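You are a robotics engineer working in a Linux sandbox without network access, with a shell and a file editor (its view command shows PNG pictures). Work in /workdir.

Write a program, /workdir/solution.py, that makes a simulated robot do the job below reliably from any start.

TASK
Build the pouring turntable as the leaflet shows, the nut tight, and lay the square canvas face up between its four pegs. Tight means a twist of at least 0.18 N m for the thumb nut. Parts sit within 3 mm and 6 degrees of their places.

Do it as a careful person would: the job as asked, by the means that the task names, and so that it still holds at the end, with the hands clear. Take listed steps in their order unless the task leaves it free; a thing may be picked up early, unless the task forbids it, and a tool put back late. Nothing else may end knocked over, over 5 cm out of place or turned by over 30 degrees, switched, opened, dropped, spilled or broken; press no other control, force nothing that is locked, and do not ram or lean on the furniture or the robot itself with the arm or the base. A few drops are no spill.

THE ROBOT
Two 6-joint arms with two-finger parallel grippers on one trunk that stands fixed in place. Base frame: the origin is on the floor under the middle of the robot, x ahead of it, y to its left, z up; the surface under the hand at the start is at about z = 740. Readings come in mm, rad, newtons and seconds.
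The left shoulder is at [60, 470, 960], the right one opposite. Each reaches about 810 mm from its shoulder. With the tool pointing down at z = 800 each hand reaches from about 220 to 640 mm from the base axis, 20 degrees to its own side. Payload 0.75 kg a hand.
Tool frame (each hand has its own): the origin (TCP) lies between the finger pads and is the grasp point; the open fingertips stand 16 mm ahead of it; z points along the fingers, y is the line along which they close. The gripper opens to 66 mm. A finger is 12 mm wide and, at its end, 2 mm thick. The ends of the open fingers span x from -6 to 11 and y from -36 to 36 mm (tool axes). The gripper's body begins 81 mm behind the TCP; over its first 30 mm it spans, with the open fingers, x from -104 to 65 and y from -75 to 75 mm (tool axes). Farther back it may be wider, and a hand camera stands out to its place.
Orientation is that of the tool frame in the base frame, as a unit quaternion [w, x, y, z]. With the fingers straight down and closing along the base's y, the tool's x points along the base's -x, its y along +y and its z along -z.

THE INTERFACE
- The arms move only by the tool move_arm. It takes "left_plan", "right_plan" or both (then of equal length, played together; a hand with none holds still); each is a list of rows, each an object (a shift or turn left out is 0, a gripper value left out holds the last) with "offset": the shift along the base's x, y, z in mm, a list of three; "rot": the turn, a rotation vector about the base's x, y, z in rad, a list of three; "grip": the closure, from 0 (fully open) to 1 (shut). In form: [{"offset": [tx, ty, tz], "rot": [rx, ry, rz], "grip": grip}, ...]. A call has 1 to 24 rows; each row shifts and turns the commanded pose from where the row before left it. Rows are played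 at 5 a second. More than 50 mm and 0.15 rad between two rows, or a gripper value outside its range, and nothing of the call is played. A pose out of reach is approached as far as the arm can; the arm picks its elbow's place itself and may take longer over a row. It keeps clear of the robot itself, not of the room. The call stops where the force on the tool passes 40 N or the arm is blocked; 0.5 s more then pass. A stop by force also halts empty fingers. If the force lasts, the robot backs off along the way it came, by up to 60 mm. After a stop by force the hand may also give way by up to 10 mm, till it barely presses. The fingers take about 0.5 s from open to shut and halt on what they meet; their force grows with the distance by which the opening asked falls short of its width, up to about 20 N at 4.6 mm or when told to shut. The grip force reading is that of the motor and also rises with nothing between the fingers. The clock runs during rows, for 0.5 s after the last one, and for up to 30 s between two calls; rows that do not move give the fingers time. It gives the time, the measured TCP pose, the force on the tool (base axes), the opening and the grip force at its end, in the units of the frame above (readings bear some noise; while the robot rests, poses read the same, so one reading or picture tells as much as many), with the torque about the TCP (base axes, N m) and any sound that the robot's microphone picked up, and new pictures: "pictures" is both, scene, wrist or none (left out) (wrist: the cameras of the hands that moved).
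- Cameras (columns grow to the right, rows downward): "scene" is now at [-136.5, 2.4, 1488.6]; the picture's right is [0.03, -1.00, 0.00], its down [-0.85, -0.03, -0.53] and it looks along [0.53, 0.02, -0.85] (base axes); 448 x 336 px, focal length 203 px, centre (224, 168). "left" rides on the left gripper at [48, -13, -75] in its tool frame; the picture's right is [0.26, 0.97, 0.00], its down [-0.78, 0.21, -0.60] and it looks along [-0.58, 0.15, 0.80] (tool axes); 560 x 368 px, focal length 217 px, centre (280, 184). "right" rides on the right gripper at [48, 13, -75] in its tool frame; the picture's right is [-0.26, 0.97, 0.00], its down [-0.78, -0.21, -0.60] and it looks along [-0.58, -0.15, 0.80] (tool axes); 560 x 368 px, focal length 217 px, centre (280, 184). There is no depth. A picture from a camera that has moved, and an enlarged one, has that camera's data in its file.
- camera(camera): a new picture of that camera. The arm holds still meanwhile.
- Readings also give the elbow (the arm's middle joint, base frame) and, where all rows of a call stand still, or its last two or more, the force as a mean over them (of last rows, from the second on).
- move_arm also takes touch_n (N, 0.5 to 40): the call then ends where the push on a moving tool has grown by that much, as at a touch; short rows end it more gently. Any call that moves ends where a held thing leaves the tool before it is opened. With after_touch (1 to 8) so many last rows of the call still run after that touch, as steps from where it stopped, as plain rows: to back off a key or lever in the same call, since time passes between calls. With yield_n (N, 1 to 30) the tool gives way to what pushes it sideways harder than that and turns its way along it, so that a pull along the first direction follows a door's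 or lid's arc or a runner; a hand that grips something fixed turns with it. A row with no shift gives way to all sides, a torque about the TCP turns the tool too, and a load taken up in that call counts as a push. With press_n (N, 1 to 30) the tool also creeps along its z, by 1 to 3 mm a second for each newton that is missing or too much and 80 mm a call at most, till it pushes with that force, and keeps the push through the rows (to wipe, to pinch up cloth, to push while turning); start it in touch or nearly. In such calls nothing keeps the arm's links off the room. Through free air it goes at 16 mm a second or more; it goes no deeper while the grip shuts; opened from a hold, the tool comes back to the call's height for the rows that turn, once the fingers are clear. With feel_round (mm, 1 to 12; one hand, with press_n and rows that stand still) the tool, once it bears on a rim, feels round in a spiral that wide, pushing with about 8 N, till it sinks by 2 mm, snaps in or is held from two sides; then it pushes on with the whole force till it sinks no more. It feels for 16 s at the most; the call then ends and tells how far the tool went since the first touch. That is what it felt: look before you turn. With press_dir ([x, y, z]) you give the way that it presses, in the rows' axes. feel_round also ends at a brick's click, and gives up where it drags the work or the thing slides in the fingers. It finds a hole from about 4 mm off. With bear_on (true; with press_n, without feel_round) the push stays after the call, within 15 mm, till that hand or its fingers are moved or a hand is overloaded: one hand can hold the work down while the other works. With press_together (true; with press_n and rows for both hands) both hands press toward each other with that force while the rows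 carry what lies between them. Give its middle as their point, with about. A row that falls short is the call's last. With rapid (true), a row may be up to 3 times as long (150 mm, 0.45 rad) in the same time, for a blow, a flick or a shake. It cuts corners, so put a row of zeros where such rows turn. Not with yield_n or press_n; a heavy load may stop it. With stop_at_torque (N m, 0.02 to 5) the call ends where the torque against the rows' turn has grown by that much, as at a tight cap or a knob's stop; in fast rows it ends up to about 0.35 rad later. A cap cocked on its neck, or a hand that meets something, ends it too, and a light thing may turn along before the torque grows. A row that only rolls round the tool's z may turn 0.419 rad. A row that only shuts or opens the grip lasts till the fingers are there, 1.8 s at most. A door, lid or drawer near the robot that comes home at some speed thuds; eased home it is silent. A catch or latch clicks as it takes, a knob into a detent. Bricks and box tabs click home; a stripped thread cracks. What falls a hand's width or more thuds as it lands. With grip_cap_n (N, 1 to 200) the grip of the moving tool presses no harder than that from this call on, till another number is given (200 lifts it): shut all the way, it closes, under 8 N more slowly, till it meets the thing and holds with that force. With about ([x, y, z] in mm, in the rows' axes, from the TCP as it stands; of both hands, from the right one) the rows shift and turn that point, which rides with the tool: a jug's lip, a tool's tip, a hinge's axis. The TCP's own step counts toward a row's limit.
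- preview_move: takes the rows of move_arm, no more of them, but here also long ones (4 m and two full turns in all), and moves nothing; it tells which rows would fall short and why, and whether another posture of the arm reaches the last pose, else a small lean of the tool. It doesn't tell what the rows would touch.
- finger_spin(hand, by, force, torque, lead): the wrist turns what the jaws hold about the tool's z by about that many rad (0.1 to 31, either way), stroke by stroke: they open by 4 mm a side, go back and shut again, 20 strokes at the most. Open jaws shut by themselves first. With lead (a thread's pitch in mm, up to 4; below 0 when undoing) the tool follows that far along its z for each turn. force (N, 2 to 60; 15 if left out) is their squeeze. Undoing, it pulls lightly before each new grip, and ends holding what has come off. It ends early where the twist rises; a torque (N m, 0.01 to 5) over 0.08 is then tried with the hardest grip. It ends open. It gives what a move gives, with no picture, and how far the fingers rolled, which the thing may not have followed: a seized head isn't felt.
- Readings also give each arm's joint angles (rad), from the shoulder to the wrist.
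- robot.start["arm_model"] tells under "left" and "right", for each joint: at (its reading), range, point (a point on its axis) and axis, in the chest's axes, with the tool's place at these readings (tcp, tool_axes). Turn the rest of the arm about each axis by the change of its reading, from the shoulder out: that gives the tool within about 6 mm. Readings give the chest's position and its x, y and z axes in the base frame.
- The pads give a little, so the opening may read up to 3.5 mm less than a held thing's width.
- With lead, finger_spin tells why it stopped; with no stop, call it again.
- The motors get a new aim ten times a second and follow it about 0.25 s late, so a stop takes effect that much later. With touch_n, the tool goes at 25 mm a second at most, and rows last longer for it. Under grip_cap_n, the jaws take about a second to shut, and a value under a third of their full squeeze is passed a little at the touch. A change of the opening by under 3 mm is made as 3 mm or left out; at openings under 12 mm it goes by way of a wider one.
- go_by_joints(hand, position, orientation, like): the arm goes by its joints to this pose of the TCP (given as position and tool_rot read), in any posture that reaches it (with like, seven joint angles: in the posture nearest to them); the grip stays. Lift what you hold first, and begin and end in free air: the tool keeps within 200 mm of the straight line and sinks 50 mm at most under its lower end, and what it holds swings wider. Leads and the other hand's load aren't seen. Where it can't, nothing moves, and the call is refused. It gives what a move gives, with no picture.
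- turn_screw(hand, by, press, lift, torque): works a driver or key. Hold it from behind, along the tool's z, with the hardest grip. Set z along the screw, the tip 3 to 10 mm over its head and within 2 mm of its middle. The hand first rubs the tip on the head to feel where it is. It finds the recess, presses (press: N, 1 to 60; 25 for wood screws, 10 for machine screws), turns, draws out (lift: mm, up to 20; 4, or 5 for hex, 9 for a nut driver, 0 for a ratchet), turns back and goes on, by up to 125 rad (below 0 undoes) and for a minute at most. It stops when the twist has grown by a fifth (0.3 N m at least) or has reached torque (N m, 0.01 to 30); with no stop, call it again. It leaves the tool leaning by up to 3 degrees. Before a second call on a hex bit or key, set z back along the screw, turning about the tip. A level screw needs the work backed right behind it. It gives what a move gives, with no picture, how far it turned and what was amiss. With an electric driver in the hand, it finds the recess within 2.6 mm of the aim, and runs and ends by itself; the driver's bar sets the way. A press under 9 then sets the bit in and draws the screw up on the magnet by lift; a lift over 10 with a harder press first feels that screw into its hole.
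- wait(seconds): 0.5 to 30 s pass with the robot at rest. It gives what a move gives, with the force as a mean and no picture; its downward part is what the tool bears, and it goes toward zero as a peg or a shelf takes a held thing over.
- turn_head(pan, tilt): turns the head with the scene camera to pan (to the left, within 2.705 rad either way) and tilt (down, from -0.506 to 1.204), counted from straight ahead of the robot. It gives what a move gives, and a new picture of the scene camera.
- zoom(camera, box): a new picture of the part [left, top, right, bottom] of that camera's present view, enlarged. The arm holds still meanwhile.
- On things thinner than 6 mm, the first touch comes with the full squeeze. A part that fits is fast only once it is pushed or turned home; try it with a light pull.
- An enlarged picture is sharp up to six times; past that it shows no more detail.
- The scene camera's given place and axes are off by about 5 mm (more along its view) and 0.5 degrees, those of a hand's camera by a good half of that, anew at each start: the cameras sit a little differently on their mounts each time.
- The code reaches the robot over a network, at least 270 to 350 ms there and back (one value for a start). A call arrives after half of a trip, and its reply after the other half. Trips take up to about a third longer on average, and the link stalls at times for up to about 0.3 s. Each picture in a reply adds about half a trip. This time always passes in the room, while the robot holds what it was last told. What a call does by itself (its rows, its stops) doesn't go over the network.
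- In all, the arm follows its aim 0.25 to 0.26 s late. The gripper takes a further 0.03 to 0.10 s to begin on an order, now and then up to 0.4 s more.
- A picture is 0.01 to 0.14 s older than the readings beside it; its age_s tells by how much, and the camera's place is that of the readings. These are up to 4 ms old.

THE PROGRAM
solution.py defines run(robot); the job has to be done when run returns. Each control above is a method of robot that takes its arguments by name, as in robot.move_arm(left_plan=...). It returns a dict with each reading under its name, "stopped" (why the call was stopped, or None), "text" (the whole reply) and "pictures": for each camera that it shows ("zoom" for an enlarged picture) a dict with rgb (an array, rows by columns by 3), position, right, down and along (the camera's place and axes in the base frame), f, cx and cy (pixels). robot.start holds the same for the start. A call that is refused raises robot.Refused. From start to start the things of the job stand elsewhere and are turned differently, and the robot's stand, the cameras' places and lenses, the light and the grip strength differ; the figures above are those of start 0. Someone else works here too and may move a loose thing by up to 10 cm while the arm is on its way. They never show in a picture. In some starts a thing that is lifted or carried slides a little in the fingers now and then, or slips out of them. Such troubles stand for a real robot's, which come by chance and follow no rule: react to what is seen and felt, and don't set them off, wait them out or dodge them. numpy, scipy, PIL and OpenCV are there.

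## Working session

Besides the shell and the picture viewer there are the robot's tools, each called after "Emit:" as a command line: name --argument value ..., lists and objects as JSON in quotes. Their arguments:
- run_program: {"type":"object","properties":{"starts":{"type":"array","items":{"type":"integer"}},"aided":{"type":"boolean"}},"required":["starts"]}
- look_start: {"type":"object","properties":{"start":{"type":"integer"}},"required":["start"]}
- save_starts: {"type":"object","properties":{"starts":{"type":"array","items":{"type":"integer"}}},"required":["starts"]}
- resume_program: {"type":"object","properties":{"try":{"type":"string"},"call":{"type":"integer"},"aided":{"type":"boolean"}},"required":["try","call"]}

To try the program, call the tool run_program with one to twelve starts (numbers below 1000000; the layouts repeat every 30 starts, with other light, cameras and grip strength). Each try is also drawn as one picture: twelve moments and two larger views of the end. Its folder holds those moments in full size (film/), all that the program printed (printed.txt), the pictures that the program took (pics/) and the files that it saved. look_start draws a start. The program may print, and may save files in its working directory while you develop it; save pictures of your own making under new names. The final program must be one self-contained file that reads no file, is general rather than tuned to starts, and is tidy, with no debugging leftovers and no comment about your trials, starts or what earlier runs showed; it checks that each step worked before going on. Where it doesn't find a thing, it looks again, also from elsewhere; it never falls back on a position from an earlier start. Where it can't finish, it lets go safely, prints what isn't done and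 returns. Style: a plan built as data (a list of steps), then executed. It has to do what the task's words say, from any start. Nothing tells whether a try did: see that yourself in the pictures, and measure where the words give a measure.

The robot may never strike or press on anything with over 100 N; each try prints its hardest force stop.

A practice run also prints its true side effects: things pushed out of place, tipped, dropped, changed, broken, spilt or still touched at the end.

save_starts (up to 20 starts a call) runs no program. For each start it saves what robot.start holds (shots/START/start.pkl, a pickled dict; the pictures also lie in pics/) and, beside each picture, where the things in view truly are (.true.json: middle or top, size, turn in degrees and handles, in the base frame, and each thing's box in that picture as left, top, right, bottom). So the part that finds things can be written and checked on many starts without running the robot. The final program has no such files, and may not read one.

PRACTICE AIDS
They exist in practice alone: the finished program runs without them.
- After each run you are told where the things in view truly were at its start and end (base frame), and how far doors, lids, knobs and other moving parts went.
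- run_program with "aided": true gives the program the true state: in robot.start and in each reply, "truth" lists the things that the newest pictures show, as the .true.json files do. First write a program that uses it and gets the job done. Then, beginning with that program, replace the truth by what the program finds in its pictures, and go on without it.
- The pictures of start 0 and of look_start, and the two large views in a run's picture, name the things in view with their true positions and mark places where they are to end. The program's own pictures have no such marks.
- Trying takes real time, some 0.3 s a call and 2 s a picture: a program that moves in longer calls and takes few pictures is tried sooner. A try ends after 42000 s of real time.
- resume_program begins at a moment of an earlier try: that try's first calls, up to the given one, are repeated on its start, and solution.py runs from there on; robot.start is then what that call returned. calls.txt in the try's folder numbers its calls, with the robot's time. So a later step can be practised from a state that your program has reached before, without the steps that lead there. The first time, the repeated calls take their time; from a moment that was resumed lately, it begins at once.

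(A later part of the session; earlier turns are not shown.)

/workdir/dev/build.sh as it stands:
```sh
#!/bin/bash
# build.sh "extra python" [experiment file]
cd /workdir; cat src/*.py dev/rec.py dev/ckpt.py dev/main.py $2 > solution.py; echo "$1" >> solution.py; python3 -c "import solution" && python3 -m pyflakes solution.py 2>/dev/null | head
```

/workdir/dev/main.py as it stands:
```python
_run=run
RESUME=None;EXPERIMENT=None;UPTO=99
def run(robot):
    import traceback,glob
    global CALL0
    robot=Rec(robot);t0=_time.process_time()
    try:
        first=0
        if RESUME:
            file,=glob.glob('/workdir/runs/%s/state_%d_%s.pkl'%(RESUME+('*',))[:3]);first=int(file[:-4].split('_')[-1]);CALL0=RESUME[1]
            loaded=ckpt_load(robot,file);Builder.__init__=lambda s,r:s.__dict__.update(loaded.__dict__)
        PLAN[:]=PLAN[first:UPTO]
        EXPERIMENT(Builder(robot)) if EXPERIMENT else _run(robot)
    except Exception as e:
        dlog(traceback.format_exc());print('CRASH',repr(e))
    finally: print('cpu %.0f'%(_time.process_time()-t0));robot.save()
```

Emit:
run_program --starts '[20,21,22,23,24,25,26,27,28,29]' --aided false

```text
start 20: the program ran to its end; ended at 771 s after 463 calls; force stops 0; side effects: none; picture: runs/065_start20/film.png
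truly, at the start (base frame, mm): spindle foot middle [426.0, 43.0, 771.0], turned 96.0 degrees; thrust bearing middle [316.0, 211.0, 745.0], turned -129.0 degrees; turntable hub middle [577.0, 56.0, 765.0], turned -91.0 degrees; blue cross arm middle [477.0, -347.0, 747.0], turned -175.0 degrees; pink cross arm middle [323.0, -181.0, 747.0], turned -97.0 degrees; canvas peg middle [407.0, -80.0, 763.0], turned -87.0 degrees; canvas peg middle [411.0, -135.0, 763.0], turned -87.0 degrees; canvas peg middle [414.0, -190.0, 763.0], turned -87.0 degrees; canvas peg middle [417.0, -245.0, 763.0], turned -87.0 degrees; square blank canvas middle [508.0, 270.0, 788.0], turned -117.0 degrees; thumb nut middle [560.0, -191.0, 751.0], turned 17.0 degrees; peg block middle [412.0, -162.0, 748.0], turned -87.0 degrees; washer board middle [586.0, -158.0, 748.0], turned -76.0 degrees
truly, at the end (base frame, mm): spindle foot middle [300.0, 60.0, 771.0], turned 93.0 degrees; turntable hub middle [300.0, 60.0, 806.0], turned -132.0 degrees; blue cross arm middle [300.0, 60.0, 816.0], turned 36.0 degrees; pink cross arm middle [300.0, 60.0, 816.0], turned 127.0 degrees; steel washer middle [300.0, 59.0, 824.0], turned -81.0 degrees; canvas peg middle [407.0, -80.0, 763.0], turned -87.0 degrees; canvas peg middle [411.0, -135.0, 763.0], turned -87.0 degrees; canvas peg middle [414.0, -190.0, 763.0], turned -87.0 degrees; canvas peg middle [417.0, -245.0, 763.0], turned -87.0 degrees; square blank canvas middle [508.0, 270.0, 788.0], turned -117.0 degrees; thumb nut middle [289.0, -124.0, 745.0], turned 63.0 degrees; peg block middle [412.0, -162.0, 748.0], turned -87.0 degrees
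Trying to set the thumb nut on the stud: the hub is not where it should be.
Trying to set the thumb nut on the stud: the hub is not where it should be.
Trying to set the thumb nut on the stud: the hub is not where it should be.
Trying to set the thumb nut on the stud: the hub is not where it should be.
Trying to set the thumb nut on the stud: the hub is not where it should be.
Trying to set the thumb nut on the stud: the hub is not where it should be.
Not done: set the thumb nut on the stud; screw the thumb nut tight; put a peg into the first hole of the blue arm; put a peg into the second hole of the blue arm; put a peg into the first hole of the pink arm; put a peg into the second hole of the pink arm; lay the canvas between the pegs

start 21: the program ran to its end; ended at 1302 s after 819 calls; force stops 0; side effects: none; picture: runs/065_start21/film.png
truly, at the start (base frame, mm): spindle foot middle [524.0, 15.0, 771.0], turned 161.0 degrees; thrust bearing middle [340.0, 268.0, 745.0], turned 180.0 degrees; turntable hub middle [322.0, 142.0, 765.0], turned 73.0 degrees; blue cross arm middle [399.0, -148.0, 747.0], turned 92.0 degrees; pink cross arm middle [332.0, -302.0, 747.0], turned -91.0 degrees; steel washer middle [569.0, -165.0, 757.0], turned -73.0 degrees; canvas peg middle [459.0, -137.0, 763.0], turned -89.0 degrees; canvas peg middle [461.0, -192.0, 763.0], turned -89.0 degrees; canvas peg middle [462.0, -247.0, 763.0], turned -89.0 degrees; canvas peg middle [390.0, -336.0, 759.0], turned -73.0 degrees; square blank canvas middle [555.0, 254.0, 788.0], turned -101.0 degrees; thumb nut middle [594.0, -214.0, 753.0], turned -148.0 degrees; peg block middle [461.0, -219.0, 748.0], turned -89.0 degrees; canvas stand block middle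 [555.0, 254.0, 760.0], turned -101.0 degrees; washer board middle [578.0, -194.0, 748.0], turned -73.0 degrees
truly, at the end (base frame, mm): spindle foot middle [306.0, 36.0, 771.0], turned 160.0 degrees; thrust bearing middle [306.0, 36.0, 775.0], turned -41.0 degrees; turntable hub middle [306.0, 36.0, 806.0], turned -110.0 degrees; blue cross arm middle [306.0, 37.0, 816.0], turned -166.0 degrees; pink cross arm middle [306.0, 37.0, 816.0], turned 106.0 degrees; steel washer middle [306.0, 36.0, 824.0], turned -42.0 degrees; canvas peg middle [227.0, 16.0, 830.0], turned -121.0 degrees; canvas peg middle [284.0, 115.0, 830.0], turned 61.0 degrees; canvas peg middle [329.0, -42.0, 830.0], turned -57.0 degrees; canvas peg middle [386.0, 57.0, 830.0], turned -131.0 degrees; square blank canvas middle [307.0, 37.0, 844.0], turned -166.0 degrees; thumb nut middle [306.0, 36.0, 830.0], turned -97.0 degrees; peg block middle [459.0, -248.0, 748.0], turned -89.0 degrees; canvas stand block middle [555.0, 253.0, 760.0], turned -100.0 degrees; washer board middle [577.0, -191.0, 748.0], turned -73.0 degrees
Trying to put the pink arm across it: the pink arm is not where it should be.
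Trying to put the pink arm across it: the pink arm is not where it should be.
The nut is tight at 0.26 N m.
The turntable is built and the canvas lies on it.

start 22: the program ran to its end; ended at 1144 s after 730 calls; force stops 0; side effects: none; picture: runs/065_start22/film.png
truly, at the start (base frame, mm): spindle foot middle [383.0, 101.0, 771.0], turned -19.0 degrees; turntable hub middle [228.0, 263.0, 765.0], turned -86.0 degrees; blue cross arm middle [276.0, -190.0, 747.0], turned -94.0 degrees; pink cross arm middle [203.0, -190.0, 747.0], turned -89.0 degrees; canvas peg middle [338.0, -110.0, 763.0], turned -81.0 degrees; canvas peg middle [346.0, -164.0, 763.0], turned -81.0 degrees; canvas peg middle [354.0, -218.0, 763.0], turned -81.0 degrees; canvas peg middle [310.0, -343.0, 759.0], turned 98.0 degrees; square blank canvas middle [374.0, 328.0, 788.0], turned -84.0 degrees; peg block middle [350.0, -191.0, 748.0], turned -81.0 degrees; washer board middle [502.0, -175.0, 748.0], turned -93.0 degrees; canvas stand block middle [374.0, 328.0, 760.0], turned -84.0 degrees; leaflet middle [666.0, -25.0, 873.0], turned -88.0 degrees
truly, at the end (base frame, mm): spindle foot middle [293.0, 43.0, 771.0], turned -25.0 degrees; turntable hub middle [293.0, 43.0, 806.0], turned -94.0 degrees; blue cross arm middle [293.0, 44.0, 816.0], turned 22.0 degrees; pink cross arm middle [293.0, 44.0, 816.0], turned 112.0 degrees; canvas peg middle [324.0, -32.0, 830.0], turned -29.0 degrees; canvas peg middle [262.0, 119.0, 830.0], turned -151.0 degrees; canvas peg middle [217.0, 13.0, 830.0], turned -75.0 degrees; canvas peg middle [368.0, 74.0, 830.0], turned 47.0 degrees; square blank canvas middle [292.0, 44.0, 844.0], turned -68.0 degrees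; canvas stand block middle [374.0, 328.0, 760.0], turned -84.0 degrees; peg block middle [348.0, -194.0, 748.0], turned -81.0 degrees; washer board middle [502.0, -175.0, 748.0], turned -93.0 degrees
Trying to slide the foot within reach of both hands: the foot is not where it should be.
The nut is tight at 0.25 N m.
The turntable is built and the canvas lies on it.

start 23: the program ran to its end; ended at 1082 s after 667 calls; force stops 0; side effects: none; picture: runs/065_start23/film.png
truly, at the start (base frame, mm): spindle foot middle [452.0, 27.0, 771.0], turned -171.0 degrees; turntable hub middle [591.0, 167.0, 765.0], turned -40.0 degrees; blue cross arm middle [371.0, -200.0, 747.0], turned -90.0 degrees; pink cross arm middle [294.0, -154.0, 747.0], turned -95.0 degrees; steel washer middle [589.0, -166.0, 757.0], turned -102.0 degrees; canvas peg middle [433.0, -127.0, 763.0], turned -87.0 degrees; canvas peg middle [436.0, -182.0, 763.0], turned -87.0 degrees; canvas peg middle [439.0, -237.0, 763.0], turned -87.0 degrees; canvas peg middle [473.0, -380.0, 759.0], turned -57.0 degrees; square blank canvas middle [445.0, 304.0, 788.0], turned -88.0 degrees; thumb nut middle [560.0, -210.0, 753.0], turned -42.0 degrees; peg block middle [438.0, -209.0, 748.0], turned -87.0 degrees; canvas stand block middle [445.0, 304.0, 760.0], turned -88.0 degrees; washer board middle [583.0, -195.0, 748.0], turned -102.0 degrees; leaflet middle [767.0, 104.0, 873.0], turned -86.0 degrees
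truly, at the end (base frame, mm): spindle foot middle [292.0, 42.0, 771.0], turned -176.0 degrees; turntable hub middle [292.0, 42.0, 806.0], turned -170.0 degrees; blue cross arm middle [292.0, 43.0, 816.0], turned 25.0 degrees; pink cross arm middle [293.0, 43.0, 816.0], turned 114.0 degrees; canvas peg middle [259.0, 117.0, 830.0], turned -3.0 degrees; canvas peg middle [218.0, 9.0, 830.0], turned -94.0 degrees; canvas peg middle [326.0, -32.0, 830.0], turned -62.0 degrees; canvas peg middle [366.0, 77.0, 830.0], turned -93.0 degrees; square blank canvas middle [417.0, 327.0, 782.0], turned -105.0 degrees; thumb nut middle [292.0, 42.0, 830.0], turned 104.0 degrees; peg block middle [437.0, -213.0, 748.0], turned -86.0 degrees; washer board middle [583.0, -196.0, 748.0], turned -102.0 degrees
Trying to put the blue arm on the stud: the blue arm is not where it should be.
The nut is tight at 0.28 N m.
Trying to lay the canvas between the pegs: the canvas cannot be brought to its place.
Trying to lay the canvas between the pegs: the canvas cannot be brought to its place.
Trying to lay the canvas between the pegs: the canvas cannot be brought to its place.
Trying to lay the canvas between the pegs: the canvas cannot be brought to its place.
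Trying to lay the canvas between the pegs: the canvas cannot be brought to its place.
Trying to lay the canvas between the pegs: the canvas cannot be brought to its place.
Not done: lay the canvas between the pegs

start 24: the program ran to its end; ended at 1112 s after 717 calls; force stops 0; side effects: none; picture: runs/065_start24/film.png
truly, at the start (base frame, mm): spindle foot middle [451.0, 28.0, 771.0], turned 83.0 degrees; thrust bearing middle [503.0, 203.0, 745.0], turned -45.0 degrees; turntable hub middle [403.0, 162.0, 765.0], turned -61.0 degrees; blue cross arm middle [388.0, -266.0, 747.0], turned 95.0 degrees; pink cross arm middle [308.0, -211.0, 747.0], turned -87.0 degrees; canvas peg middle [456.0, -130.0, 763.0], turned -90.0 degrees; canvas peg middle [457.0, -185.0, 763.0], turned -90.0 degrees; canvas peg middle [457.0, -240.0, 763.0], turned -90.0 degrees; canvas peg middle [457.0, -295.0, 763.0], turned -90.0 degrees; square blank canvas middle [483.0, 330.0, 788.0], turned -98.0 degrees; thumb nut middle [569.0, -149.0, 753.0], turned -78.0 degrees; peg block middle [457.0, -212.0, 748.0], turned -90.0 degrees; washer board middle [564.0, -125.0, 748.0], turned -78.0 degrees; canvas stand block middle [483.0, 330.0, 760.0], turned -98.0 degrees
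truly, at the end (base frame, mm): spindle foot middle [352.0, -1.0, 771.0], turned 84.0 degrees; thrust bearing middle [352.0, -1.0, 775.0], turned -168.0 degrees; turntable hub middle [352.0, -1.0, 806.0], turned -76.0 degrees; blue cross arm middle [353.0, -1.0, 816.0], turned -152.0 degrees; pink cross arm middle [353.0, 0.0, 816.0], turned 118.0 degrees; steel washer middle [353.0, -1.0, 824.0], turned -99.0 degrees; canvas peg middle [315.0, 72.0, 830.0], turned -94.0 degrees; canvas peg middle [424.0, 38.0, 830.0], turned -32.0 degrees; canvas peg middle [281.0, -40.0, 830.0], turned -91.0 degrees; canvas peg middle [390.0, -73.0, 830.0], turned 14.0 degrees; square blank canvas middle [352.0, -1.0, 844.0], turned -152.0 degrees; thumb nut middle [352.0, -1.0, 830.0], turned -79.0 degrees; canvas stand block middle [486.0, 328.0, 760.0], turned -97.0 degrees; peg block middle [455.0, -214.0, 748.0], turned -90.0 degrees
Trying to set the thumb nut on the stud: no nut is to be found.
The nut is tight at 0.26 N m.
The turntable is built and the canvas lies on it.

start 25: the program ran to its end; ended at 1057 s after 655 calls; force stops 0; side effects: none; picture: runs/065_start25/film.png
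truly, at the start (base frame, mm): spindle foot middle [424.0, 84.0, 771.0], turned -96.0 degrees; thrust bearing middle [389.0, 331.0, 745.0], turned -4.0 degrees; turntable hub middle [558.0, 108.0, 765.0], turned -137.0 degrees; blue cross arm middle [393.0, -167.0, 747.0], turned -87.0 degrees; pink cross arm middle [319.0, -224.0, 747.0], turned -79.0 degrees; steel washer middle [590.0, -100.0, 757.0], turned -125.0 degrees; canvas peg middle [467.0, -122.0, 763.0], turned -94.0 degrees; canvas peg middle [463.0, -177.0, 763.0], turned -94.0 degrees; canvas peg middle [458.0, -232.0, 763.0], turned -94.0 degrees; canvas peg middle [338.0, -368.0, 759.0], turned 146.0 degrees; square blank canvas middle [533.0, 281.0, 788.0], turned -87.0 degrees; thumb nut middle [558.0, -145.0, 753.0], turned -125.0 degrees; peg block middle [461.0, -205.0, 748.0], turned -94.0 degrees; canvas stand block middle [533.0, 281.0, 760.0], turned -87.0 degrees; washer board middle [573.0, -124.0, 748.0], turned -125.0 degrees
truly, at the end (base frame, mm): spindle foot middle [294.0, 19.0, 771.0], turned -97.0 degrees; thrust bearing middle [294.0, 19.0, 775.0], turned -64.0 degrees; turntable hub middle [294.0, 19.0, 806.0], turned 155.0 degrees; blue cross arm middle [295.0, 19.0, 816.0], turned -158.0 degrees; pink cross arm middle [295.0, 19.0, 816.0], turned 111.0 degrees; steel washer middle [294.0, 18.0, 824.0], turned -122.0 degrees; canvas peg middle [371.0, 48.0, 830.0], turned -57.0 degrees; canvas peg middle [265.0, 95.0, 830.0], turned -28.0 degrees; canvas peg middle [325.0, -58.0, 831.0], turned -71.0 degrees; canvas peg middle [219.0, -12.0, 830.0], turned -161.0 degrees; square blank canvas middle [295.0, 18.0, 844.0], turned -159.0 degrees; canvas stand block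 middle [533.0, 281.0, 760.0], turned -87.0 degrees; peg block middle [458.0, -207.0, 748.0], turned -94.0 degrees
The nut is tight at 0.31 N m.
The turntable is built and the canvas lies on it.

start 26: the program ran to its end; ended at 1112 s after 696 calls; force stops 0; side effects: none; picture: runs/065_start26/film.png
truly, at the start (base frame, mm): spindle foot middle [516.0, 12.0, 771.0], turned 18.0 degrees; thrust bearing middle [535.0, 170.0, 745.0], turned -112.0 degrees; turntable hub middle [333.0, 260.0, 765.0], turned -100.0 degrees; blue cross arm middle [378.0, -183.0, 747.0], turned -84.0 degrees; pink cross arm middle [307.0, -239.0, 747.0], turned -84.0 degrees; steel washer middle [545.0, -128.0, 757.0], turned -88.0 degrees; canvas peg middle [467.0, -155.0, 763.0], turned -92.0 degrees; canvas peg middle [465.0, -210.0, 763.0], turned -92.0 degrees; canvas peg middle [463.0, -265.0, 763.0], turned -92.0 degrees; canvas peg middle [451.0, -380.0, 754.0], turned 3.0 degrees; square blank canvas middle [492.0, 298.0, 788.0], turned -92.0 degrees; peg block middle [464.0, -237.0, 748.0], turned -92.0 degrees; canvas stand block middle [492.0, 298.0, 760.0], turned -92.0 degrees; washer board middle [547.0, -158.0, 748.0], turned -88.0 degrees
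truly, at the end (base frame, mm): spindle foot middle [320.0, 18.0, 771.0], turned 18.0 degrees; thrust bearing middle [320.0, 18.0, 775.0], turned 139.0 degrees; turntable hub middle [320.0, 18.0, 806.0], turned 55.0 degrees; blue cross arm middle [320.0, 19.0, 816.0], turned -151.0 degrees; pink cross arm middle [320.0, 19.0, 816.0], turned 119.0 degrees; steel washer middle [320.0, 18.0, 824.0], turned -112.0 degrees; canvas peg middle [391.0, 59.0, 830.0], turned -18.0 degrees; canvas peg middle [280.0, 90.0, 830.0], turned -7.0 degrees; canvas peg middle [249.0, -21.0, 830.0], turned -34.0 degrees; canvas peg middle [360.0, -52.0, 830.0], turned 140.0 degrees; square blank canvas middle [321.0, 19.0, 844.0], turned -150.0 degrees; canvas stand block middle [492.0, 298.0, 760.0], turned -92.0 degrees; peg block middle [462.0, -236.0, 748.0], turned -92.0 degrees; washer board middle [548.0, -161.0, 748.0], turned -88.0 degrees
The nut is tight at 0.27 N m.
The turntable is built and the canvas lies on it.

start 27: the program ran to its end; ended at 1076 s after 661 calls; force stops 0; side effects: none; picture: runs/065_start27/film.png
truly, at the start (base frame, mm): spindle foot middle [394.0, 56.0, 771.0], turned 126.0 degrees; thrust bearing middle [247.0, 391.0, 745.0], turned -116.0 degrees; turntable hub middle [239.0, 255.0, 765.0], turned -73.0 degrees; blue cross arm middle [280.0, -181.0, 747.0], turned -95.0 degrees; pink cross arm middle [206.0, -219.0, 747.0], turned -95.0 degrees; steel washer middle [461.0, -124.0, 757.0], turned -114.0 degrees; canvas peg middle [349.0, -102.0, 763.0], turned -87.0 degrees; canvas peg middle [352.0, -157.0, 763.0], turned -87.0 degrees; canvas peg middle [355.0, -212.0, 763.0], turned -87.0 degrees; canvas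 peg middle [330.0, -403.0, 759.0], turned -37.0 degrees; square blank canvas middle [389.0, 304.0, 788.0], turned -97.0 degrees; thumb nut middle [439.0, -174.0, 753.0], turned -114.0 degrees; washer board middle [449.0, -151.0, 748.0], turned -114.0 degrees; peg block middle [354.0, -184.0, 748.0], turned -87.0 degrees; canvas stand block middle [389.0, 304.0, 760.0], turned -97.0 degrees; leaflet middle [697.0, 70.0, 873.0], turned -77.0 degrees
truly, at the end (base frame, mm): spindle foot middle [292.0, 42.0, 771.0], turned 125.0 degrees; thrust bearing middle [292.0, 42.0, 775.0], turned -71.0 degrees; turntable hub middle [292.0, 42.0, 806.0], turned -47.0 degrees; blue cross arm middle [292.0, 42.0, 816.0], turned 18.0 degrees; pink cross arm middle [292.0, 43.0, 816.0], turned -72.0 degrees; canvas peg middle [266.0, 120.0, 830.0], turned -174.0 degrees; canvas peg middle [318.0, -35.0, 830.0], turned -70.0 degrees; canvas peg middle [214.0, 17.0, 830.0], turned -53.0 degrees; canvas peg middle [370.0, 68.0, 830.0], turned -61.0 degrees; square blank canvas middle [291.0, 42.0, 844.0], turned -162.0 degrees; canvas stand block middle [389.0, 304.0, 760.0], turned -97.0 degrees; peg block middle [351.0, -189.0, 748.0], turned -87.0 degrees; washer board middle [452.0, -156.0, 748.0], turned -112.0 degrees
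The nut is tight at 0.32 N m.
The turntable is built and the canvas lies on it.

start 28: the program ran to its end; ended at 1215 s after 702 calls; force stops 0; side effects: none; picture: runs/065_start28/film.png
truly, at the start (base frame, mm): spindle foot middle [422.0, 89.0, 771.0], turned 52.0 degrees; thrust bearing middle [212.0, 193.0, 745.0], turned -56.0 degrees; turntable hub middle [338.0, 471.0, 765.0], turned -100.0 degrees; blue cross arm middle [277.0, -250.0, 747.0], turned 93.0 degrees; pink cross arm middle [219.0, -255.0, 747.0], turned -92.0 degrees; steel washer middle [456.0, -180.0, 757.0], turned -93.0 degrees; canvas peg middle [359.0, -117.0, 763.0], turned -92.0 degrees; canvas peg middle [357.0, -172.0, 763.0], turned -92.0 degrees; canvas peg middle [355.0, -227.0, 763.0], turned -92.0 degrees; canvas peg middle [357.0, -360.0, 759.0], turned 17.0 degrees; square blank canvas middle [385.0, 290.0, 788.0], turned -90.0 degrees; thumb nut middle [468.0, -249.0, 753.0], turned -141.0 degrees; peg block middle [356.0, -199.0, 748.0], turned -92.0 degrees; washer board middle [454.0, -210.0, 748.0], turned -93.0 degrees; leaflet middle [662.0, 4.0, 873.0], turned -83.0 degrees
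truly, at the end (base frame, mm): spindle foot middle [314.0, 28.0, 771.0], turned 49.0 degrees; turntable hub middle [313.0, 28.0, 806.0], turned 56.0 degrees; blue cross arm middle [314.0, 29.0, 816.0], turned -161.0 degrees; pink cross arm middle [314.0, 29.0, 816.0], turned 110.0 degrees; steel washer middle [314.0, 28.0, 824.0], turned -57.0 degrees; canvas peg middle [342.0, -48.0, 830.0], turned -55.0 degrees; canvas peg middle [285.0, 105.0, 830.0], turned -177.0 degrees; canvas peg middle [237.0, 2.0, 830.0], turned -102.0 degrees; canvas peg middle [391.0, 55.0, 830.0], turned 129.0 degrees; square blank canvas middle [314.0, 29.0, 844.0], turned -71.0 degrees; canvas stand block middle [385.0, 290.0, 760.0], turned -90.0 degrees; peg block middle [354.0, -203.0, 748.0], turned -91.0 degrees; washer board middle [457.0, -214.0, 748.0], turned -93.0 degrees
Trying to put the thrust bearing on the spindle: no bearing is to be found.
Trying to put the washer on the stud: the washer is not where it should be.
The nut is tight at 0.30 N m.
The turntable is built and the canvas lies on it.

start 29: the program ran to its end; ended at 1092 s after 666 calls; force stops 0; side effects: none; picture: runs/065_start29/film.png
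truly, at the start (base frame, mm): spindle foot middle [424.0, 99.0, 771.0], turned -58.0 degrees; thrust bearing middle [271.0, 420.0, 745.0], turned -48.0 degrees; turntable hub middle [261.0, 108.0, 765.0], turned -89.0 degrees; blue cross arm middle [278.0, -178.0, 747.0], turned -89.0 degrees; pink cross arm middle [223.0, -178.0, 747.0], turned -95.0 degrees; steel washer middle [472.0, -140.0, 757.0], turned -114.0 degrees; canvas peg middle [356.0, -115.0, 763.0], turned -98.0 degrees; canvas peg middle [348.0, -169.0, 763.0], turned -98.0 degrees; canvas peg middle [341.0, -224.0, 763.0], turned -98.0 degrees; canvas peg middle [469.0, -267.0, 759.0], turned 145.0 degrees; square blank canvas middle [277.0, 306.0, 788.0], turned -96.0 degrees; thumb nut middle [438.0, -184.0, 753.0], turned 100.0 degrees; peg block middle [344.0, -196.0, 748.0], turned -98.0 degrees; washer board middle [460.0, -168.0, 748.0], turned -114.0 degrees; leaflet middle [679.0, -56.0, 873.0], turned -103.0 degrees
truly, at the end (base frame, mm): spindle foot middle [310.0, 34.0, 771.0], turned -60.0 degrees; thrust bearing middle [310.0, 34.0, 775.0], turned 50.0 degrees; turntable hub middle [310.0, 34.0, 806.0], turned 129.0 degrees; blue cross arm middle [310.0, 35.0, 816.0], turned 20.0 degrees; pink cross arm middle [310.0, 35.0, 816.0], turned 110.0 degrees; steel washer middle [310.0, 34.0, 824.0], turned -70.0 degrees; canvas peg middle [282.0, 111.0, 830.0], turned 161.0 degrees; canvas peg middle [338.0, -42.0, 830.0], turned -93.0 degrees; canvas peg middle [233.0, 7.0, 830.0], turned -79.0 degrees; canvas peg middle [387.0, 63.0, 830.0], turned 106.0 degrees; square blank canvas middle [310.0, 35.0, 844.0], turned -69.0 degrees; thumb nut middle [310.0, 34.0, 830.0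], turned -127.0 degrees; canvas stand block middle [277.0, 306.0, 760.0], turned -96.0 degrees; peg block middle [342.0, -201.0, 748.0], turned -98.0 degrees; washer board middle [457.0, -161.0, 748.0], turned -114.0 degrees
The nut is tight at 0.28 N m.
The turntable is built and the canvas lies on it.
```

View /workdir/runs/065_start23/film.png

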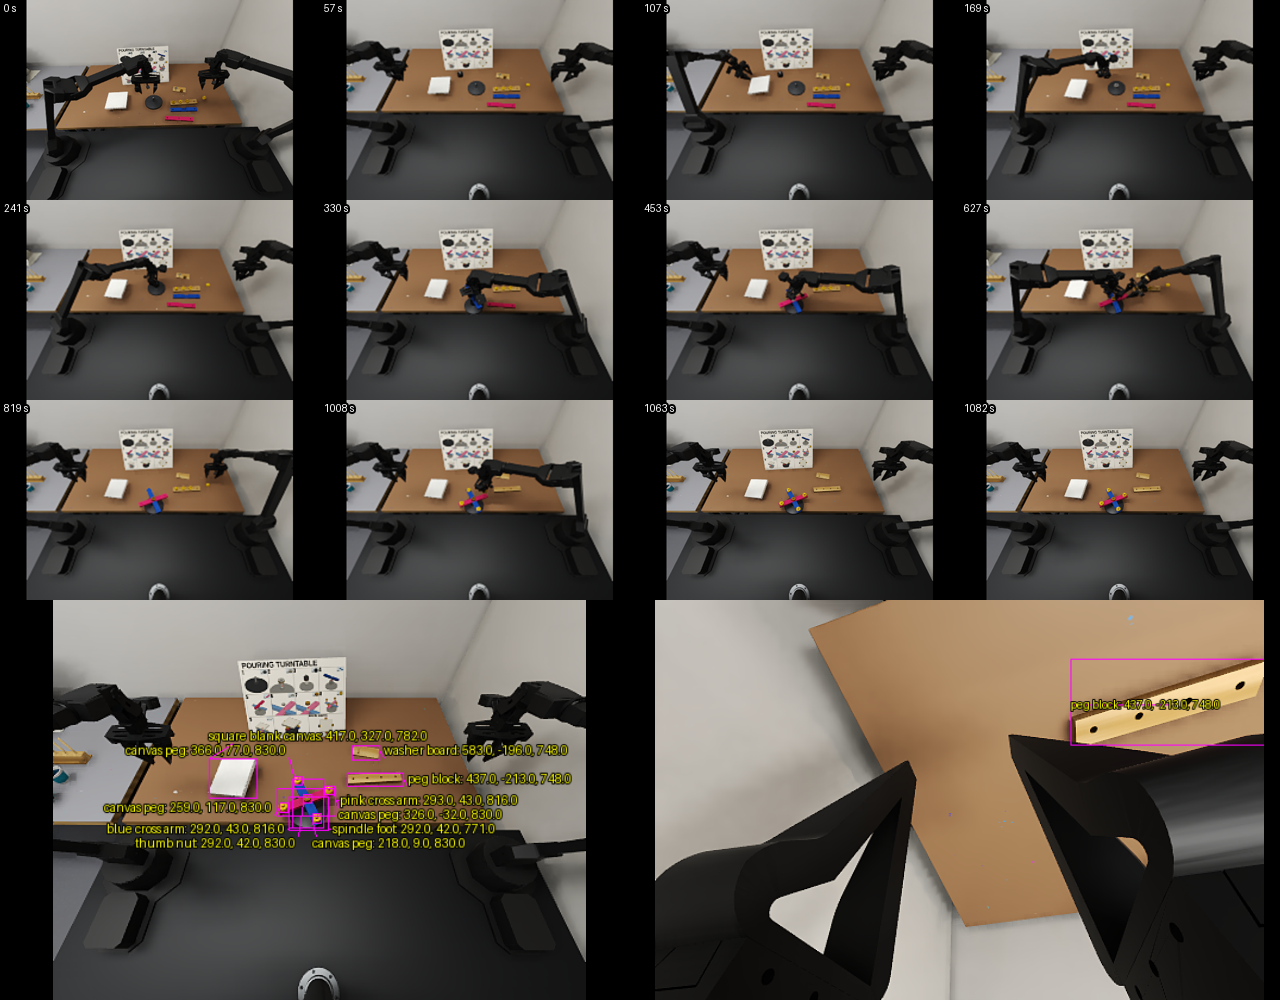

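View /workdir/runs/065_start20/film.png

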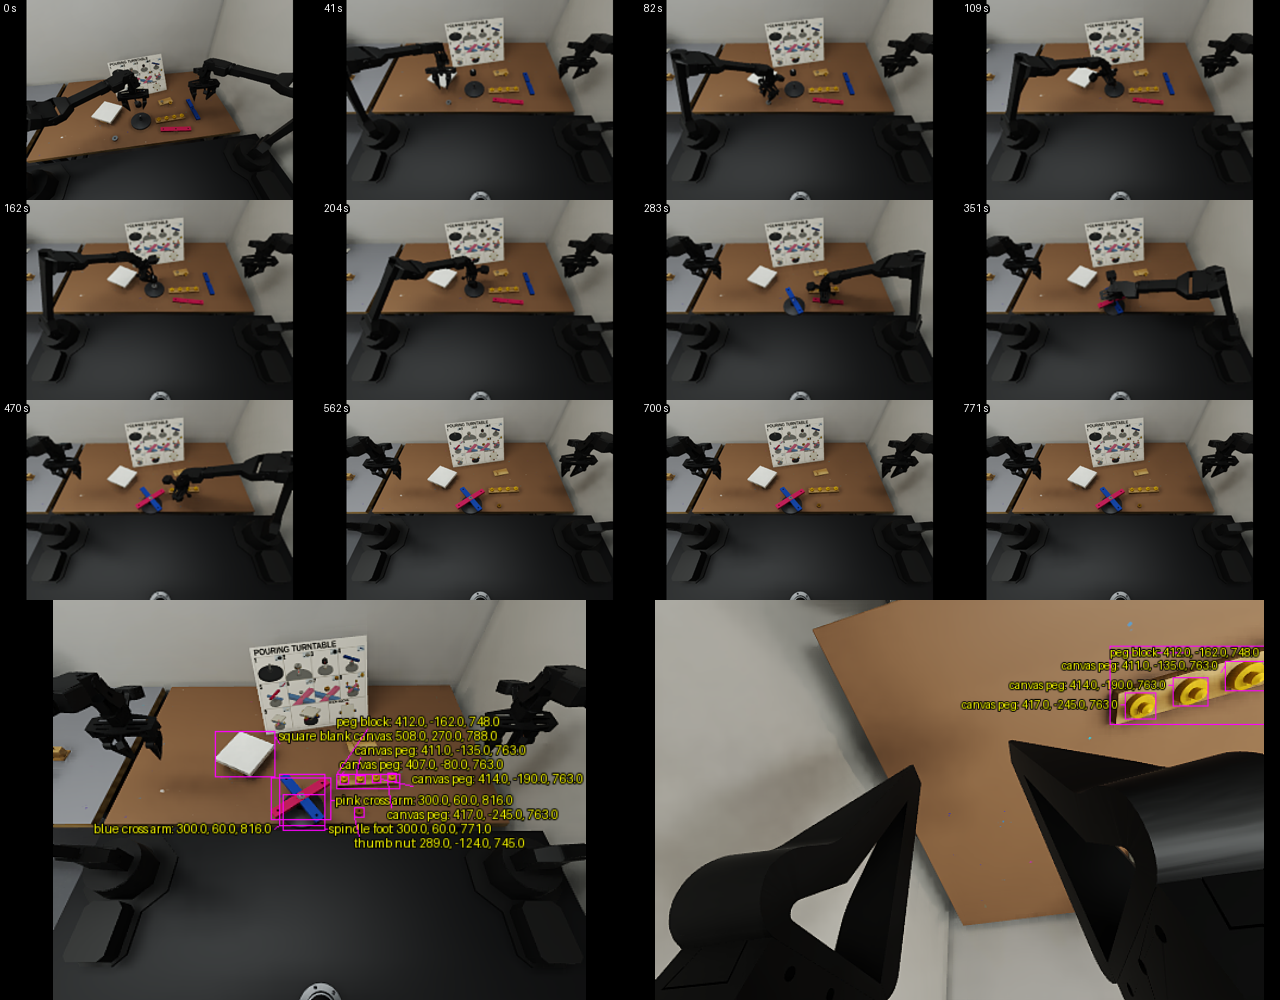

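```bash
cd /workdir; ls runs/065_start20 runs/065_start20/film; ls runs/065_start20/pics | wc -l; ls runs/065_start20/pics | tail -70 | grep png | tr '\n' ' '; cat dev/mont.py; cat dev/ckpt.py
```

```text
runs/065_start20:
calls.txt
film
film.png
pics
printed.txt
solution.py

runs/065_start20/film:
00_0s.png
01_41s.png
02_82s.png
03_109s.png
04_162s.png
05_204s.png
06_283s.png
07_351s.png
08_470s.png
09_562s.png
10_700s.png
11_771s.png
214
344_zoom.png 347_right.png 353_right.png 359_zoom.png 360_right.png 380_scene.png 381_zoom.png 382_zoom.png 383_zoom.png 386_right.png 387_zoom.png 390_right.png 394_right.png 402_zoom.png 403_right.png 423_scene.png 424_zoom.png 425_zoom.png 426_zoom.png 429_right.png 430_zoom.png 433_right.png 437_right.png 445_zoom.png 446_right.png 465_scene.png 466_zoom.png 467_zoom.png 468_zoom.png 471_right.png 472_zoom.png 475_right.png 478_right.png 485_zoom.png 486_right.png import sys,glob
from PIL import Image, ImageDraw
def mont(files,out,cols=3,scale=1.0):
    ims=[Image.open(f).convert('RGB') for f in files]
    W=max(i.size[0] for i in ims);H=max(i.size[1] for i in ims)
    rows=(len(ims)+cols-1)//cols
    M=Image.new('RGB',(W*cols,H*rows))
    for i,im in enumerate(ims):
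        ImageDraw.Draw(im).text((3,3),files[i].split('/')[-1][:-4],fill=(0,255,0))
        M.paste(im,((i%cols)*W,(i//cols)*H))
    if scale!=1: M=M.resize((int(M.size[0]*scale),int(M.size[1]*scale)),Image.LANCZOS)
    M.save(out)
if __name__=='__main__':
    mont(sys.argv[4:],sys.argv[1],int(sys.argv[2]),float(sys.argv[3]))

# ---- checkpoints
def _ckpt_classes(): return {v:k for k,v in globals().items() if isinstance(v,type) and v.__module__==Builder.__module__}
def ckpt_save(builder,file):
    classes=_ckpt_classes();shapes={id(v):k for k,v in SHAPES.items()}
    class P(_pickle.Pickler):
        def persistent_id(s,o):
            if o is builder.robot: return ('robot','')
            if isinstance(o,type) and o in classes: return ('cls',classes[o])
            if id(o) in shapes: return ('shape',shapes[id(o)])
            if isinstance(o,np.ndarray) and o.size>300000: return ('none','')
            if isinstance(o,View) and o is getattr(builder.bench,'view',None): return ('none','')
    with open(file,'wb') as f: P(f).dump(builder)
def ckpt_load(robot,file):
    class U(_pickle.Unpickler):
        def persistent_load(s,p): return {'robot':lambda:robot,'cls':lambda:globals()[p[1]],'shape':lambda:SHAPES[p[1]],'none':lambda:None}[p[0]]()
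    with open(file,'rb') as f: return U(f).load()
CKPT_DIR='.';CALL0=0
_carry_out=Step.carry_out
def carry_out(self,builder):
    ckpt_save(builder,f'{CKPT_DIR}/state_{CALL0+len(REC.log)-1}_{PLAN0.index(self)}.pkl');_carry_out(self,builder)
PLAN0=[type('I',(),{'s':s,'__eq__':lambda a,b:a.s is b})() for s in PLAN]
Step.carry_out=carry_out
_ckpt_load=ckpt_load
def ckpt_load(robot,file):
    B=_ckpt_load(robot,file);b=B.bench
    for k,v in dict(handled=set(t for t in b.stock if t.name in DOUBT),canvas_way=None,leads=[],decoys=[],doubted={t:True for t in b.stock if t.name in DOUBT}).items(): b.__dict__.setdefault(k,v)
    for h in b.hands: h.__dict__.setdefault('mishaps',[])
    return B
DOUBT=()
```

```bash
cd /workdir && dev/build.sh "" 2>&1 | tail -1; tail -2 solution.py
```

```text
    finally: print('cpu %.0f'%(_time.process_time()-t0));robot.save()
```

Emit:
run_program --starts '[20,23]' --aided true

```text
start 20: the program ran to its end; ended at 1166 s after 708 calls; force stops 0; side effects: none; picture: runs/066_start20/film.png
truly, at the start (base frame, mm): spindle foot middle [426.0, 43.0, 771.0], turned 96.0 degrees; thrust bearing middle [316.0, 211.0, 745.0], turned -129.0 degrees; turntable hub middle [577.0, 56.0, 765.0], turned -91.0 degrees; blue cross arm middle [477.0, -347.0, 747.0], turned -175.0 degrees; pink cross arm middle [323.0, -181.0, 747.0], turned -97.0 degrees; canvas peg middle [407.0, -80.0, 763.0], turned -87.0 degrees; canvas peg middle [411.0, -135.0, 763.0], turned -87.0 degrees; canvas peg middle [414.0, -190.0, 763.0], turned -87.0 degrees; canvas peg middle [417.0, -245.0, 763.0], turned -87.0 degrees; square blank canvas middle [508.0, 270.0, 788.0], turned -117.0 degrees; thumb nut middle [560.0, -191.0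, 751.0], turned 17.0 degrees; peg block middle [412.0, -162.0, 748.0], turned -87.0 degrees; washer board middle [586.0, -158.0, 748.0], turned -76.0 degrees
truly, at the end (base frame, mm): spindle foot middle [286.0, 39.0, 771.0], turned 93.0 degrees; thrust bearing middle [286.0, 39.0, 775.0], turned -31.0 degrees; turntable hub middle [286.0, 39.0, 806.0], turned -29.0 degrees; blue cross arm middle [286.0, 40.0, 816.0], turned 114.0 degrees; pink cross arm middle [286.0, 40.0, 816.0], turned 23.0 degrees; steel washer middle [287.0, 39.0, 824.0], turned -26.0 degrees; canvas peg middle [254.0, 114.0, 830.0], turned -36.0 degrees; canvas peg middle [319.0, -36.0, 830.0], turned -17.0 degrees; canvas peg middle [211.0, 8.0, 830.0], turned -97.0 degrees; canvas peg middle [362.0, 71.0, 830.0], turned -167.0 degrees; square blank canvas middle [286.0, 40.0, 844.0], turned -156.0 degrees; thumb nut middle [286.0, 39.0, 830.0], turned -110.0 degrees; canvas stand block middle [508.0, 270.0, 760.0], turned -117.0 degrees; peg block middle [410.0, -166.0, 748.0], turned -87.0 degrees
Trying to set the thumb nut on the stud: the nut does not go into its place.
The nut is tight at 0.45 N m.
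The turntable is built and the canvas lies on it.
cpu 67

start 23: the program ran to its end; ended at 1308 s after 741 calls; force stops 0; side effects: none; picture: runs/066_start23/film.png
truly, at the start (base frame, mm): spindle foot middle [452.0, 27.0, 771.0], turned -171.0 degrees; turntable hub middle [591.0, 167.0, 765.0], turned -40.0 degrees; blue cross arm middle [371.0, -200.0, 747.0], turned -90.0 degrees; pink cross arm middle [294.0, -154.0, 747.0], turned -95.0 degrees; steel washer middle [589.0, -166.0, 757.0], turned -102.0 degrees; canvas peg middle [433.0, -127.0, 763.0], turned -87.0 degrees; canvas peg middle [436.0, -182.0, 763.0], turned -87.0 degrees; canvas peg middle [439.0, -237.0, 763.0], turned -87.0 degrees; canvas peg middle [473.0, -380.0, 759.0], turned -57.0 degrees; square blank canvas middle [445.0, 304.0, 788.0], turned -88.0 degrees; thumb nut middle [560.0, -210.0, 753.0], turned -42.0 degrees; peg block middle [438.0, -209.0, 748.0], turned -87.0 degrees; canvas stand block middle [445.0, 304.0, 760.0], turned -88.0 degrees; washer board middle [583.0, -195.0, 748.0], turned -102.0 degrees; leaflet middle [767.0, 104.0, 873.0], turned -86.0 degrees
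truly, at the end (base frame, mm): spindle foot middle [294.0, 43.0, 771.0], turned -172.0 degrees; blue cross arm middle [294.0, 44.0, 816.0], turned 26.0 degrees; pink cross arm middle [294.0, 44.0, 816.0], turned 116.0 degrees; canvas peg middle [258.0, 117.0, 830.0], turned -106.0 degrees; canvas peg middle [220.0, 9.0, 830.0], turned -91.0 degrees; canvas peg middle [330.0, -30.0, 830.0], turned -1.0 degrees; canvas peg middle [368.0, 79.0, 830.0], turned -77.0 degrees; square blank canvas middle [408.0, 326.0, 781.0], turned -114.0 degrees; thumb nut middle [294.0, 43.0, 830.0], turned 38.0 degrees; canvas stand block middle [444.0, 301.0, 760.0], turned -90.0 degrees; peg block middle [434.0, -212.0, 748.0], turned -86.0 degrees; washer board middle [583.0, -196.0, 748.0], turned -102.0 degrees
The nut is tight at 0.27 N m.
Trying to lay the canvas between the pegs: the canvas is not where it should be.
Trying to lay the canvas between the pegs: the canvas is not where it should be.
Trying to lay the canvas between the pegs: the canvas is not where it should be.
Trying to lay the canvas between the pegs: the canvas cannot be brought to its place.
Trying to lay the canvas between the pegs: the canvas is not where it should be.
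Trying to lay the canvas between the pegs: the canvas is not where it should be.
Not done: lay the canvas between the pegs
cpu 104
```

```bash
cd /workdir; cut -c1-230 runs/066_start23/log.txt | head -60; cat dev/lg.sh dev/truth.py dev/calls.py
```

```text
== find the parts 
#6 pic4 scene: 
#6 pic4 scene: 
#6 pic4 scene: 
  merit 0.89 tilt 0
  discover canvas [444. 304. 780.] (-0.9,0.5,0.5)
  merit 0.71 tilt 0
  discover foot [453.  27. 740.] (1.0,-0.4,-0.0)
  merit 0.82 tilt 0
  discover leaflet [673.  97. 740.] 
  merit 0.84 tilt 0
  discover blue arm [ 369. -199.  740.] (-1.7,0.8,0.0) (0, 0):0.84
  merit 0.82 tilt 0
  discover pink arm [ 291. -152.  740.] (-2.7,1.8,0.0) (0, 0):0.82
  merit 0.82 tilt 0
  discover peg block [ 433. -208.  740.] (-4.9,1.1,0.0)
  merit 0.85 tilt 0
  discover washer board [ 577. -195.  740.] (-5.6,0.5,-4.0)
  merit 0.8 tilt 0
  discover hub [588. 169. 740.] (-3.1,1.8,0.5) (0, 0):0.80 (0, 2):0.57 (0, 3):0.48
  discover bearing None  
  merit 0.75 tilt 0
  discover peg [ 429. -126.  744.] (-4.3,1.3,-0.0) (4, 0):0.75
  merit 0.75 tilt 0
  discover peg [ 432. -181.  744.] (-4.3,1.3,-0.0) (4, 0):0.75
  merit 0.73 tilt 0
  discover peg [ 435. -236.  744.] (-4.3,1.4,-0.0) (4, 0):0.73
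  merit 0.75 tilt 0
  discover peg [ 468. -379.  740.] (-4.8,1.0,-0.0) (0, 3):0.54 (0, 0):0.75 (0, 1):0.53 (0, 2):0.48
  merit 0.78 tilt 0
  discover nut [ 556. -209.  748.] (-3.9,0.9,0.5) (8, 0):0.78
  merit 0.73 tilt 0
  discover washer [ 585. -165.  756.] (-3.7,0.6,0.0) (16, 0):0.73
#8 pic5 left: foot 0.80/0.9(-0.2,-2.1,0.0)
  discover bearing None  
#11 pic6 left: 
  discover bearing None  (0, 0):0.19!
#14 pic7 left: 
  discover bearing None  (0, 0):0.17!
#17 pic8 right: foot 0.80/1.5(0.9,-0.8,0.3)
  discover bearing None  (0, 0):0.29!
#20 pic9 right: 
  discover bearing None  (0, 0):0.27!
#23 pic10 right: 
  discover bearing None  (0, 0):0.17!
  lead bearing [524. 388. 740.]
#28 pic11 left: foot 0.70/1.5(0.5,-1.0,0.3)
  merit 0.9 tilt 0
  discover bearing [525. 386. 740.] (2.2,-0.8,0.6) (0, 0):0.90
== put the thrust bearing on the spindle bearing
move bearing left 1.56 lean 0.45
#34 pic13 left: *bearing 0.90/0.6(1.5,-0.4,0.5)
#39 pic14 left: canvas! 0.26/0.7, *bearing 0.86/1.4(1.5,-0.5,0.5)
   left [ 0.39 -0.29  2.04]
#50 pic15 left: *foot 0.82/0.5(0.2,-0.7,0.3), *bearing 0.91/0.6(-1.1,-0.4,0.4)
#53 pic16 left: *foot 0.70/3.4(-0.1,-0.7,0.3), *bearing 0.90/0.2(-0.1,-0.7,-0.1)
   lower 2 | 33.4 e0.8 F2 | 33.2 e1.9 F2 | 30.7 e0.9 F2 | 27.2 e0.3 F2 | 23.6 e0.7 F3 | 19.0 e0.5 F3 | 13.1 e0.4 F3 | 8.3 e0.4 F1 | 2.8 e0.3 F2 | 0.5 e0.3 F3
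#66 pic17 left: *foot 0.86/0.7(-0.1,-0.6,0.3), *bearing 0.72/0.2(-0.1,-0.6,0.0)
   miss [-0.1  -0.02  0.25]
#71 pic18 left: *foot 0.79/1.3(-0.1,-0.8,0.3)
#!/bin/bash
# lg.sh run [from-pattern] [width]
sed -n "/${2:-== put the thrust}/,\$p" /workdir/runs/$1/log.txt | grep -v "^  File\|^     *[~^]\|^    [a-zA-Z]\|Traceback" | sed 's/stopped in row //; s/; the commanded pose is now the measured one//; s/, or is held from two sides//' | cut -c1-${3:-230}
import sys,pickle
log=pickle.load(open(f'runs/{sys.argv[1]}/log.pkl','rb'));last=None
for i,(n,k,r) in enumerate(log):
    t=r.get('truth')
    if t and r.get('pictures') and int(sys.argv[3])<=i<=int(sys.argv[4]):
        t=t.get('things',t) if isinstance(t,dict) else t
        x=[([round(c) for c in a['centre']],a['yaw'],a.get('tilt')) for a in t if sys.argv[2] in a['name']]
        if x and x!=last: print(i,x);last=x
import sys,pickle,numpy as np
exec(open('src/10_geometry.py').read());np.set_printoptions(linewidth=220,suppress=True,precision=1)
log=pickle.load(open(f'runs/{sys.argv[1]}/log.pkl','rb'));a,b=int(sys.argv[2]),int(sys.argv[3]);last={}
for i,(n,kw,r) in enumerate(log[:b+1]):
    for h in SIDES:
        if h+'_position' not in r: continue
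        T=pose(from_quaternion(r[h+'_tool_rot']),r[h+'_position']);q=np.array(r[h+'_joint angles'])[[0,1,3,4,5,6]]
        if i>=a and h+'_plan' in kw:
            c=np.sum([np.r_[x.get('offset',[0]*3),x.get('rot',[0]*3)] for x in kw[h+'_plan']],0);s=step_between(last[h][0],T)
            print(i,h[0],len(kw[h+'_plan']),'cmd',c[:3],(c[3:]*1e3).round(),'got',s[:3],(s[3:]*1e3).round(),'dq',((q-last[h][1])*1e3).round(),'F',np.round(r[h+'_force']),'gap',r[h+'_finger_gap'],r['stopped'] or '')
        last[h]=T,q
    if i>=a and n!='move_arm': print(i,n,r.get('text','')[:int(sys.argv[4]) if len(sys.argv)>4 else 0])
print({h:last[h][1].round(2).tolist() for h in last})
```

```bash
cd /workdir && python3 dev/truth.py 066_start23 "blank canvas" 0 120; python3 dev/calls.py 066_start23 28 48 | cut -c1-210; ls runs/066_start23/pics | grep -E "^0[2-5].*png" | tr '\n' ' '
```

```text
0 [([445, 304, 788], -88.0, 0)]
34 [([444, 305, 793], -88.0, 9)]
39 [([434, 324, 796], -100.0, 35)]
50 [([408, 326, 781], -114.0, 18)]
28 camera 
29 zoom 
30 l 24 cmd [-164.5   58.3  184. ] [ 347.   87. 1793.] got [-162.7   58.5  180.6] [ 342.  131. 1787.] dq [   0. -836.  564. -246.  136. 1917.] F [7. 0. 1.] gap 66.0 
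31 l 5 cmd [-31.2  10.  -10.5] [ 37. -18. 290.] got [-31.8   9.4 -10.4] [ 40. -20. 288.] dq [   2. -110.  144.  -37.  -54.  300.] F [ 6. -0.  1.] gap 66.0 
32 l 2 cmd [0 0 0] [0. 0. 0.] got [-0.2  0.1  0. ] [ 0. -2.  4.] dq [0. 0. 0. 0. 0. 5.] F [ 2. -0.  1.] gap 50.0 
33 l 23 cmd [ 193.3  -58.5 -185.4] [-451.  339. 1513.] got [ 191.3  -59.3 -182.1] [-336.  346. 1535.] dq [ -98.  892. -513.  543. -288. 1152.] F [ 1. -0.  2.] gap 50.0 
34 camera 
35 l 2 cmd [ 4.9  2.  -8.3] [-1. -5. -4.] got [  0.1   0.8 -11.2] [ 2. 13.  1.] dq [  0.  30. -14.   0.  -3.  -2.] F [-8. -1.  3.] gap 50.0 
36 l 2 cmd [  1.6  -0.3 -20.7] [ -5. -11.  -4.] got [  3.9   3.5 -17.6] [ -6. -15.  -1.] dq [-10.  40.  -3.  25. -39. -45.] F [-6.  1.  5.] gap 50.0 
37 l 1 cmd [-3.9 -2.9 -4.2] [ 1.  8. -7.] got [-1.   1.  -5.3] [ 4. -4.  1.] dq [ -2.   5.  10.   1. -19.  -9.] F [2. 0. 2.] gap 49.6 
38 l 1 cmd [ 1.4 -5.4  0.1] [ -2.   4. -13.] got [-2.  -3.7 -1.8] [ -7.  12. -19.] dq [  7.  12. -14.  -1.  21.  -3.] F [-8.  1.  3.] gap 50.0 
39 camera 
40 l 1 cmd [-0.3 -0.3 -3.8] [-2.  1. -1.] got [-0.6 -1.3 -3.7] [3. 6. 0.] dq [ 2.  9. -1. -2. -3.  0.] F [-8.  1.  4.] gap 50.0 
41 l 1 cmd [ 0.2  0.7 -3.5] [ 4. -1.  0.] got [-0.4 -0.4 -3.9] [-1.  4. -1.] dq [ 2.  9. -2.  3. -6. -2.] F [-7.  0.  3.] gap 50.0 
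42 l 1 cmd [ 0.6  1.1 -0.5] [ 6. -3.  1.] got [ 0.8  0.1 -0.8] [ 1. -5. -2.] dq [ 0.  1.  0.  0. -3. -2.] F [-7.  0.  4.] gap 50.0 
43 l 1 cmd [-0.1  1.  -0.5] [ 5.  0. -0.] got [ 2.1  1.5 -0.9] [ 10. -12.   3.] dq [  1.   0.   0.  -5. -14.   0.] F [1. 0. 2.] gap 50.0 
44 l 1 cmd [-1.9 -0.3  0.2] [-2.  9. -4.] got [-2.6  0.  -0.3] [ 4. 12. -6.] dq [ 0.  0.  0. -9. 10.  7.] F [-7.  0.  1.] gap 49.6 
45 l 2 cmd [0 0 0] [0. 0. 0.] got [-0.2 -0.6  0.1] [-3.  3. -1.] dq [2. 0. 0. 0. 2. 0.] F [-6.  1.  2.] gap 31.6 
46 l 4 cmd [ 0.4  1.  42.8] [  2. -14.   4.] got [-1.1 -0.5 32.2] [1. 2. 1.] dq [  2. -71.   5. -24.  58.  44.] F [ 8.  1. -7.] gap 31.6 
47 l 24 cmd [   0.  -130.5  215.8] [  280.  -726. -1903.] got [   3.7 -129.5  222.9] [  167.  -711. -1915.] dq [  368.  -244.  -424.  -346.   412. -1361.] F [-10.   4.  -4.] gap 31.6 
48 l 24 cmd [ -68.1 -212.     6.6] [  689.  -812. -2758.] got [ -66.2 -211.8    4.2] [  627.  -610. -2826.] dq [  508.   101.  -143.  -328.  -198. -2385.] F [-8.  9. -4.] gap 31.6 
{'left': [0.86, 0.54, 1.0, -0.16, 1.24, -2.5], 'right': [0.07, -0.26, 2.09, 0.01, 1.3, 0.08]}
022_right.png 026_right.png 030_right.png 037_left.png 038_zoom.png 045_left.png 050_left.png 
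```

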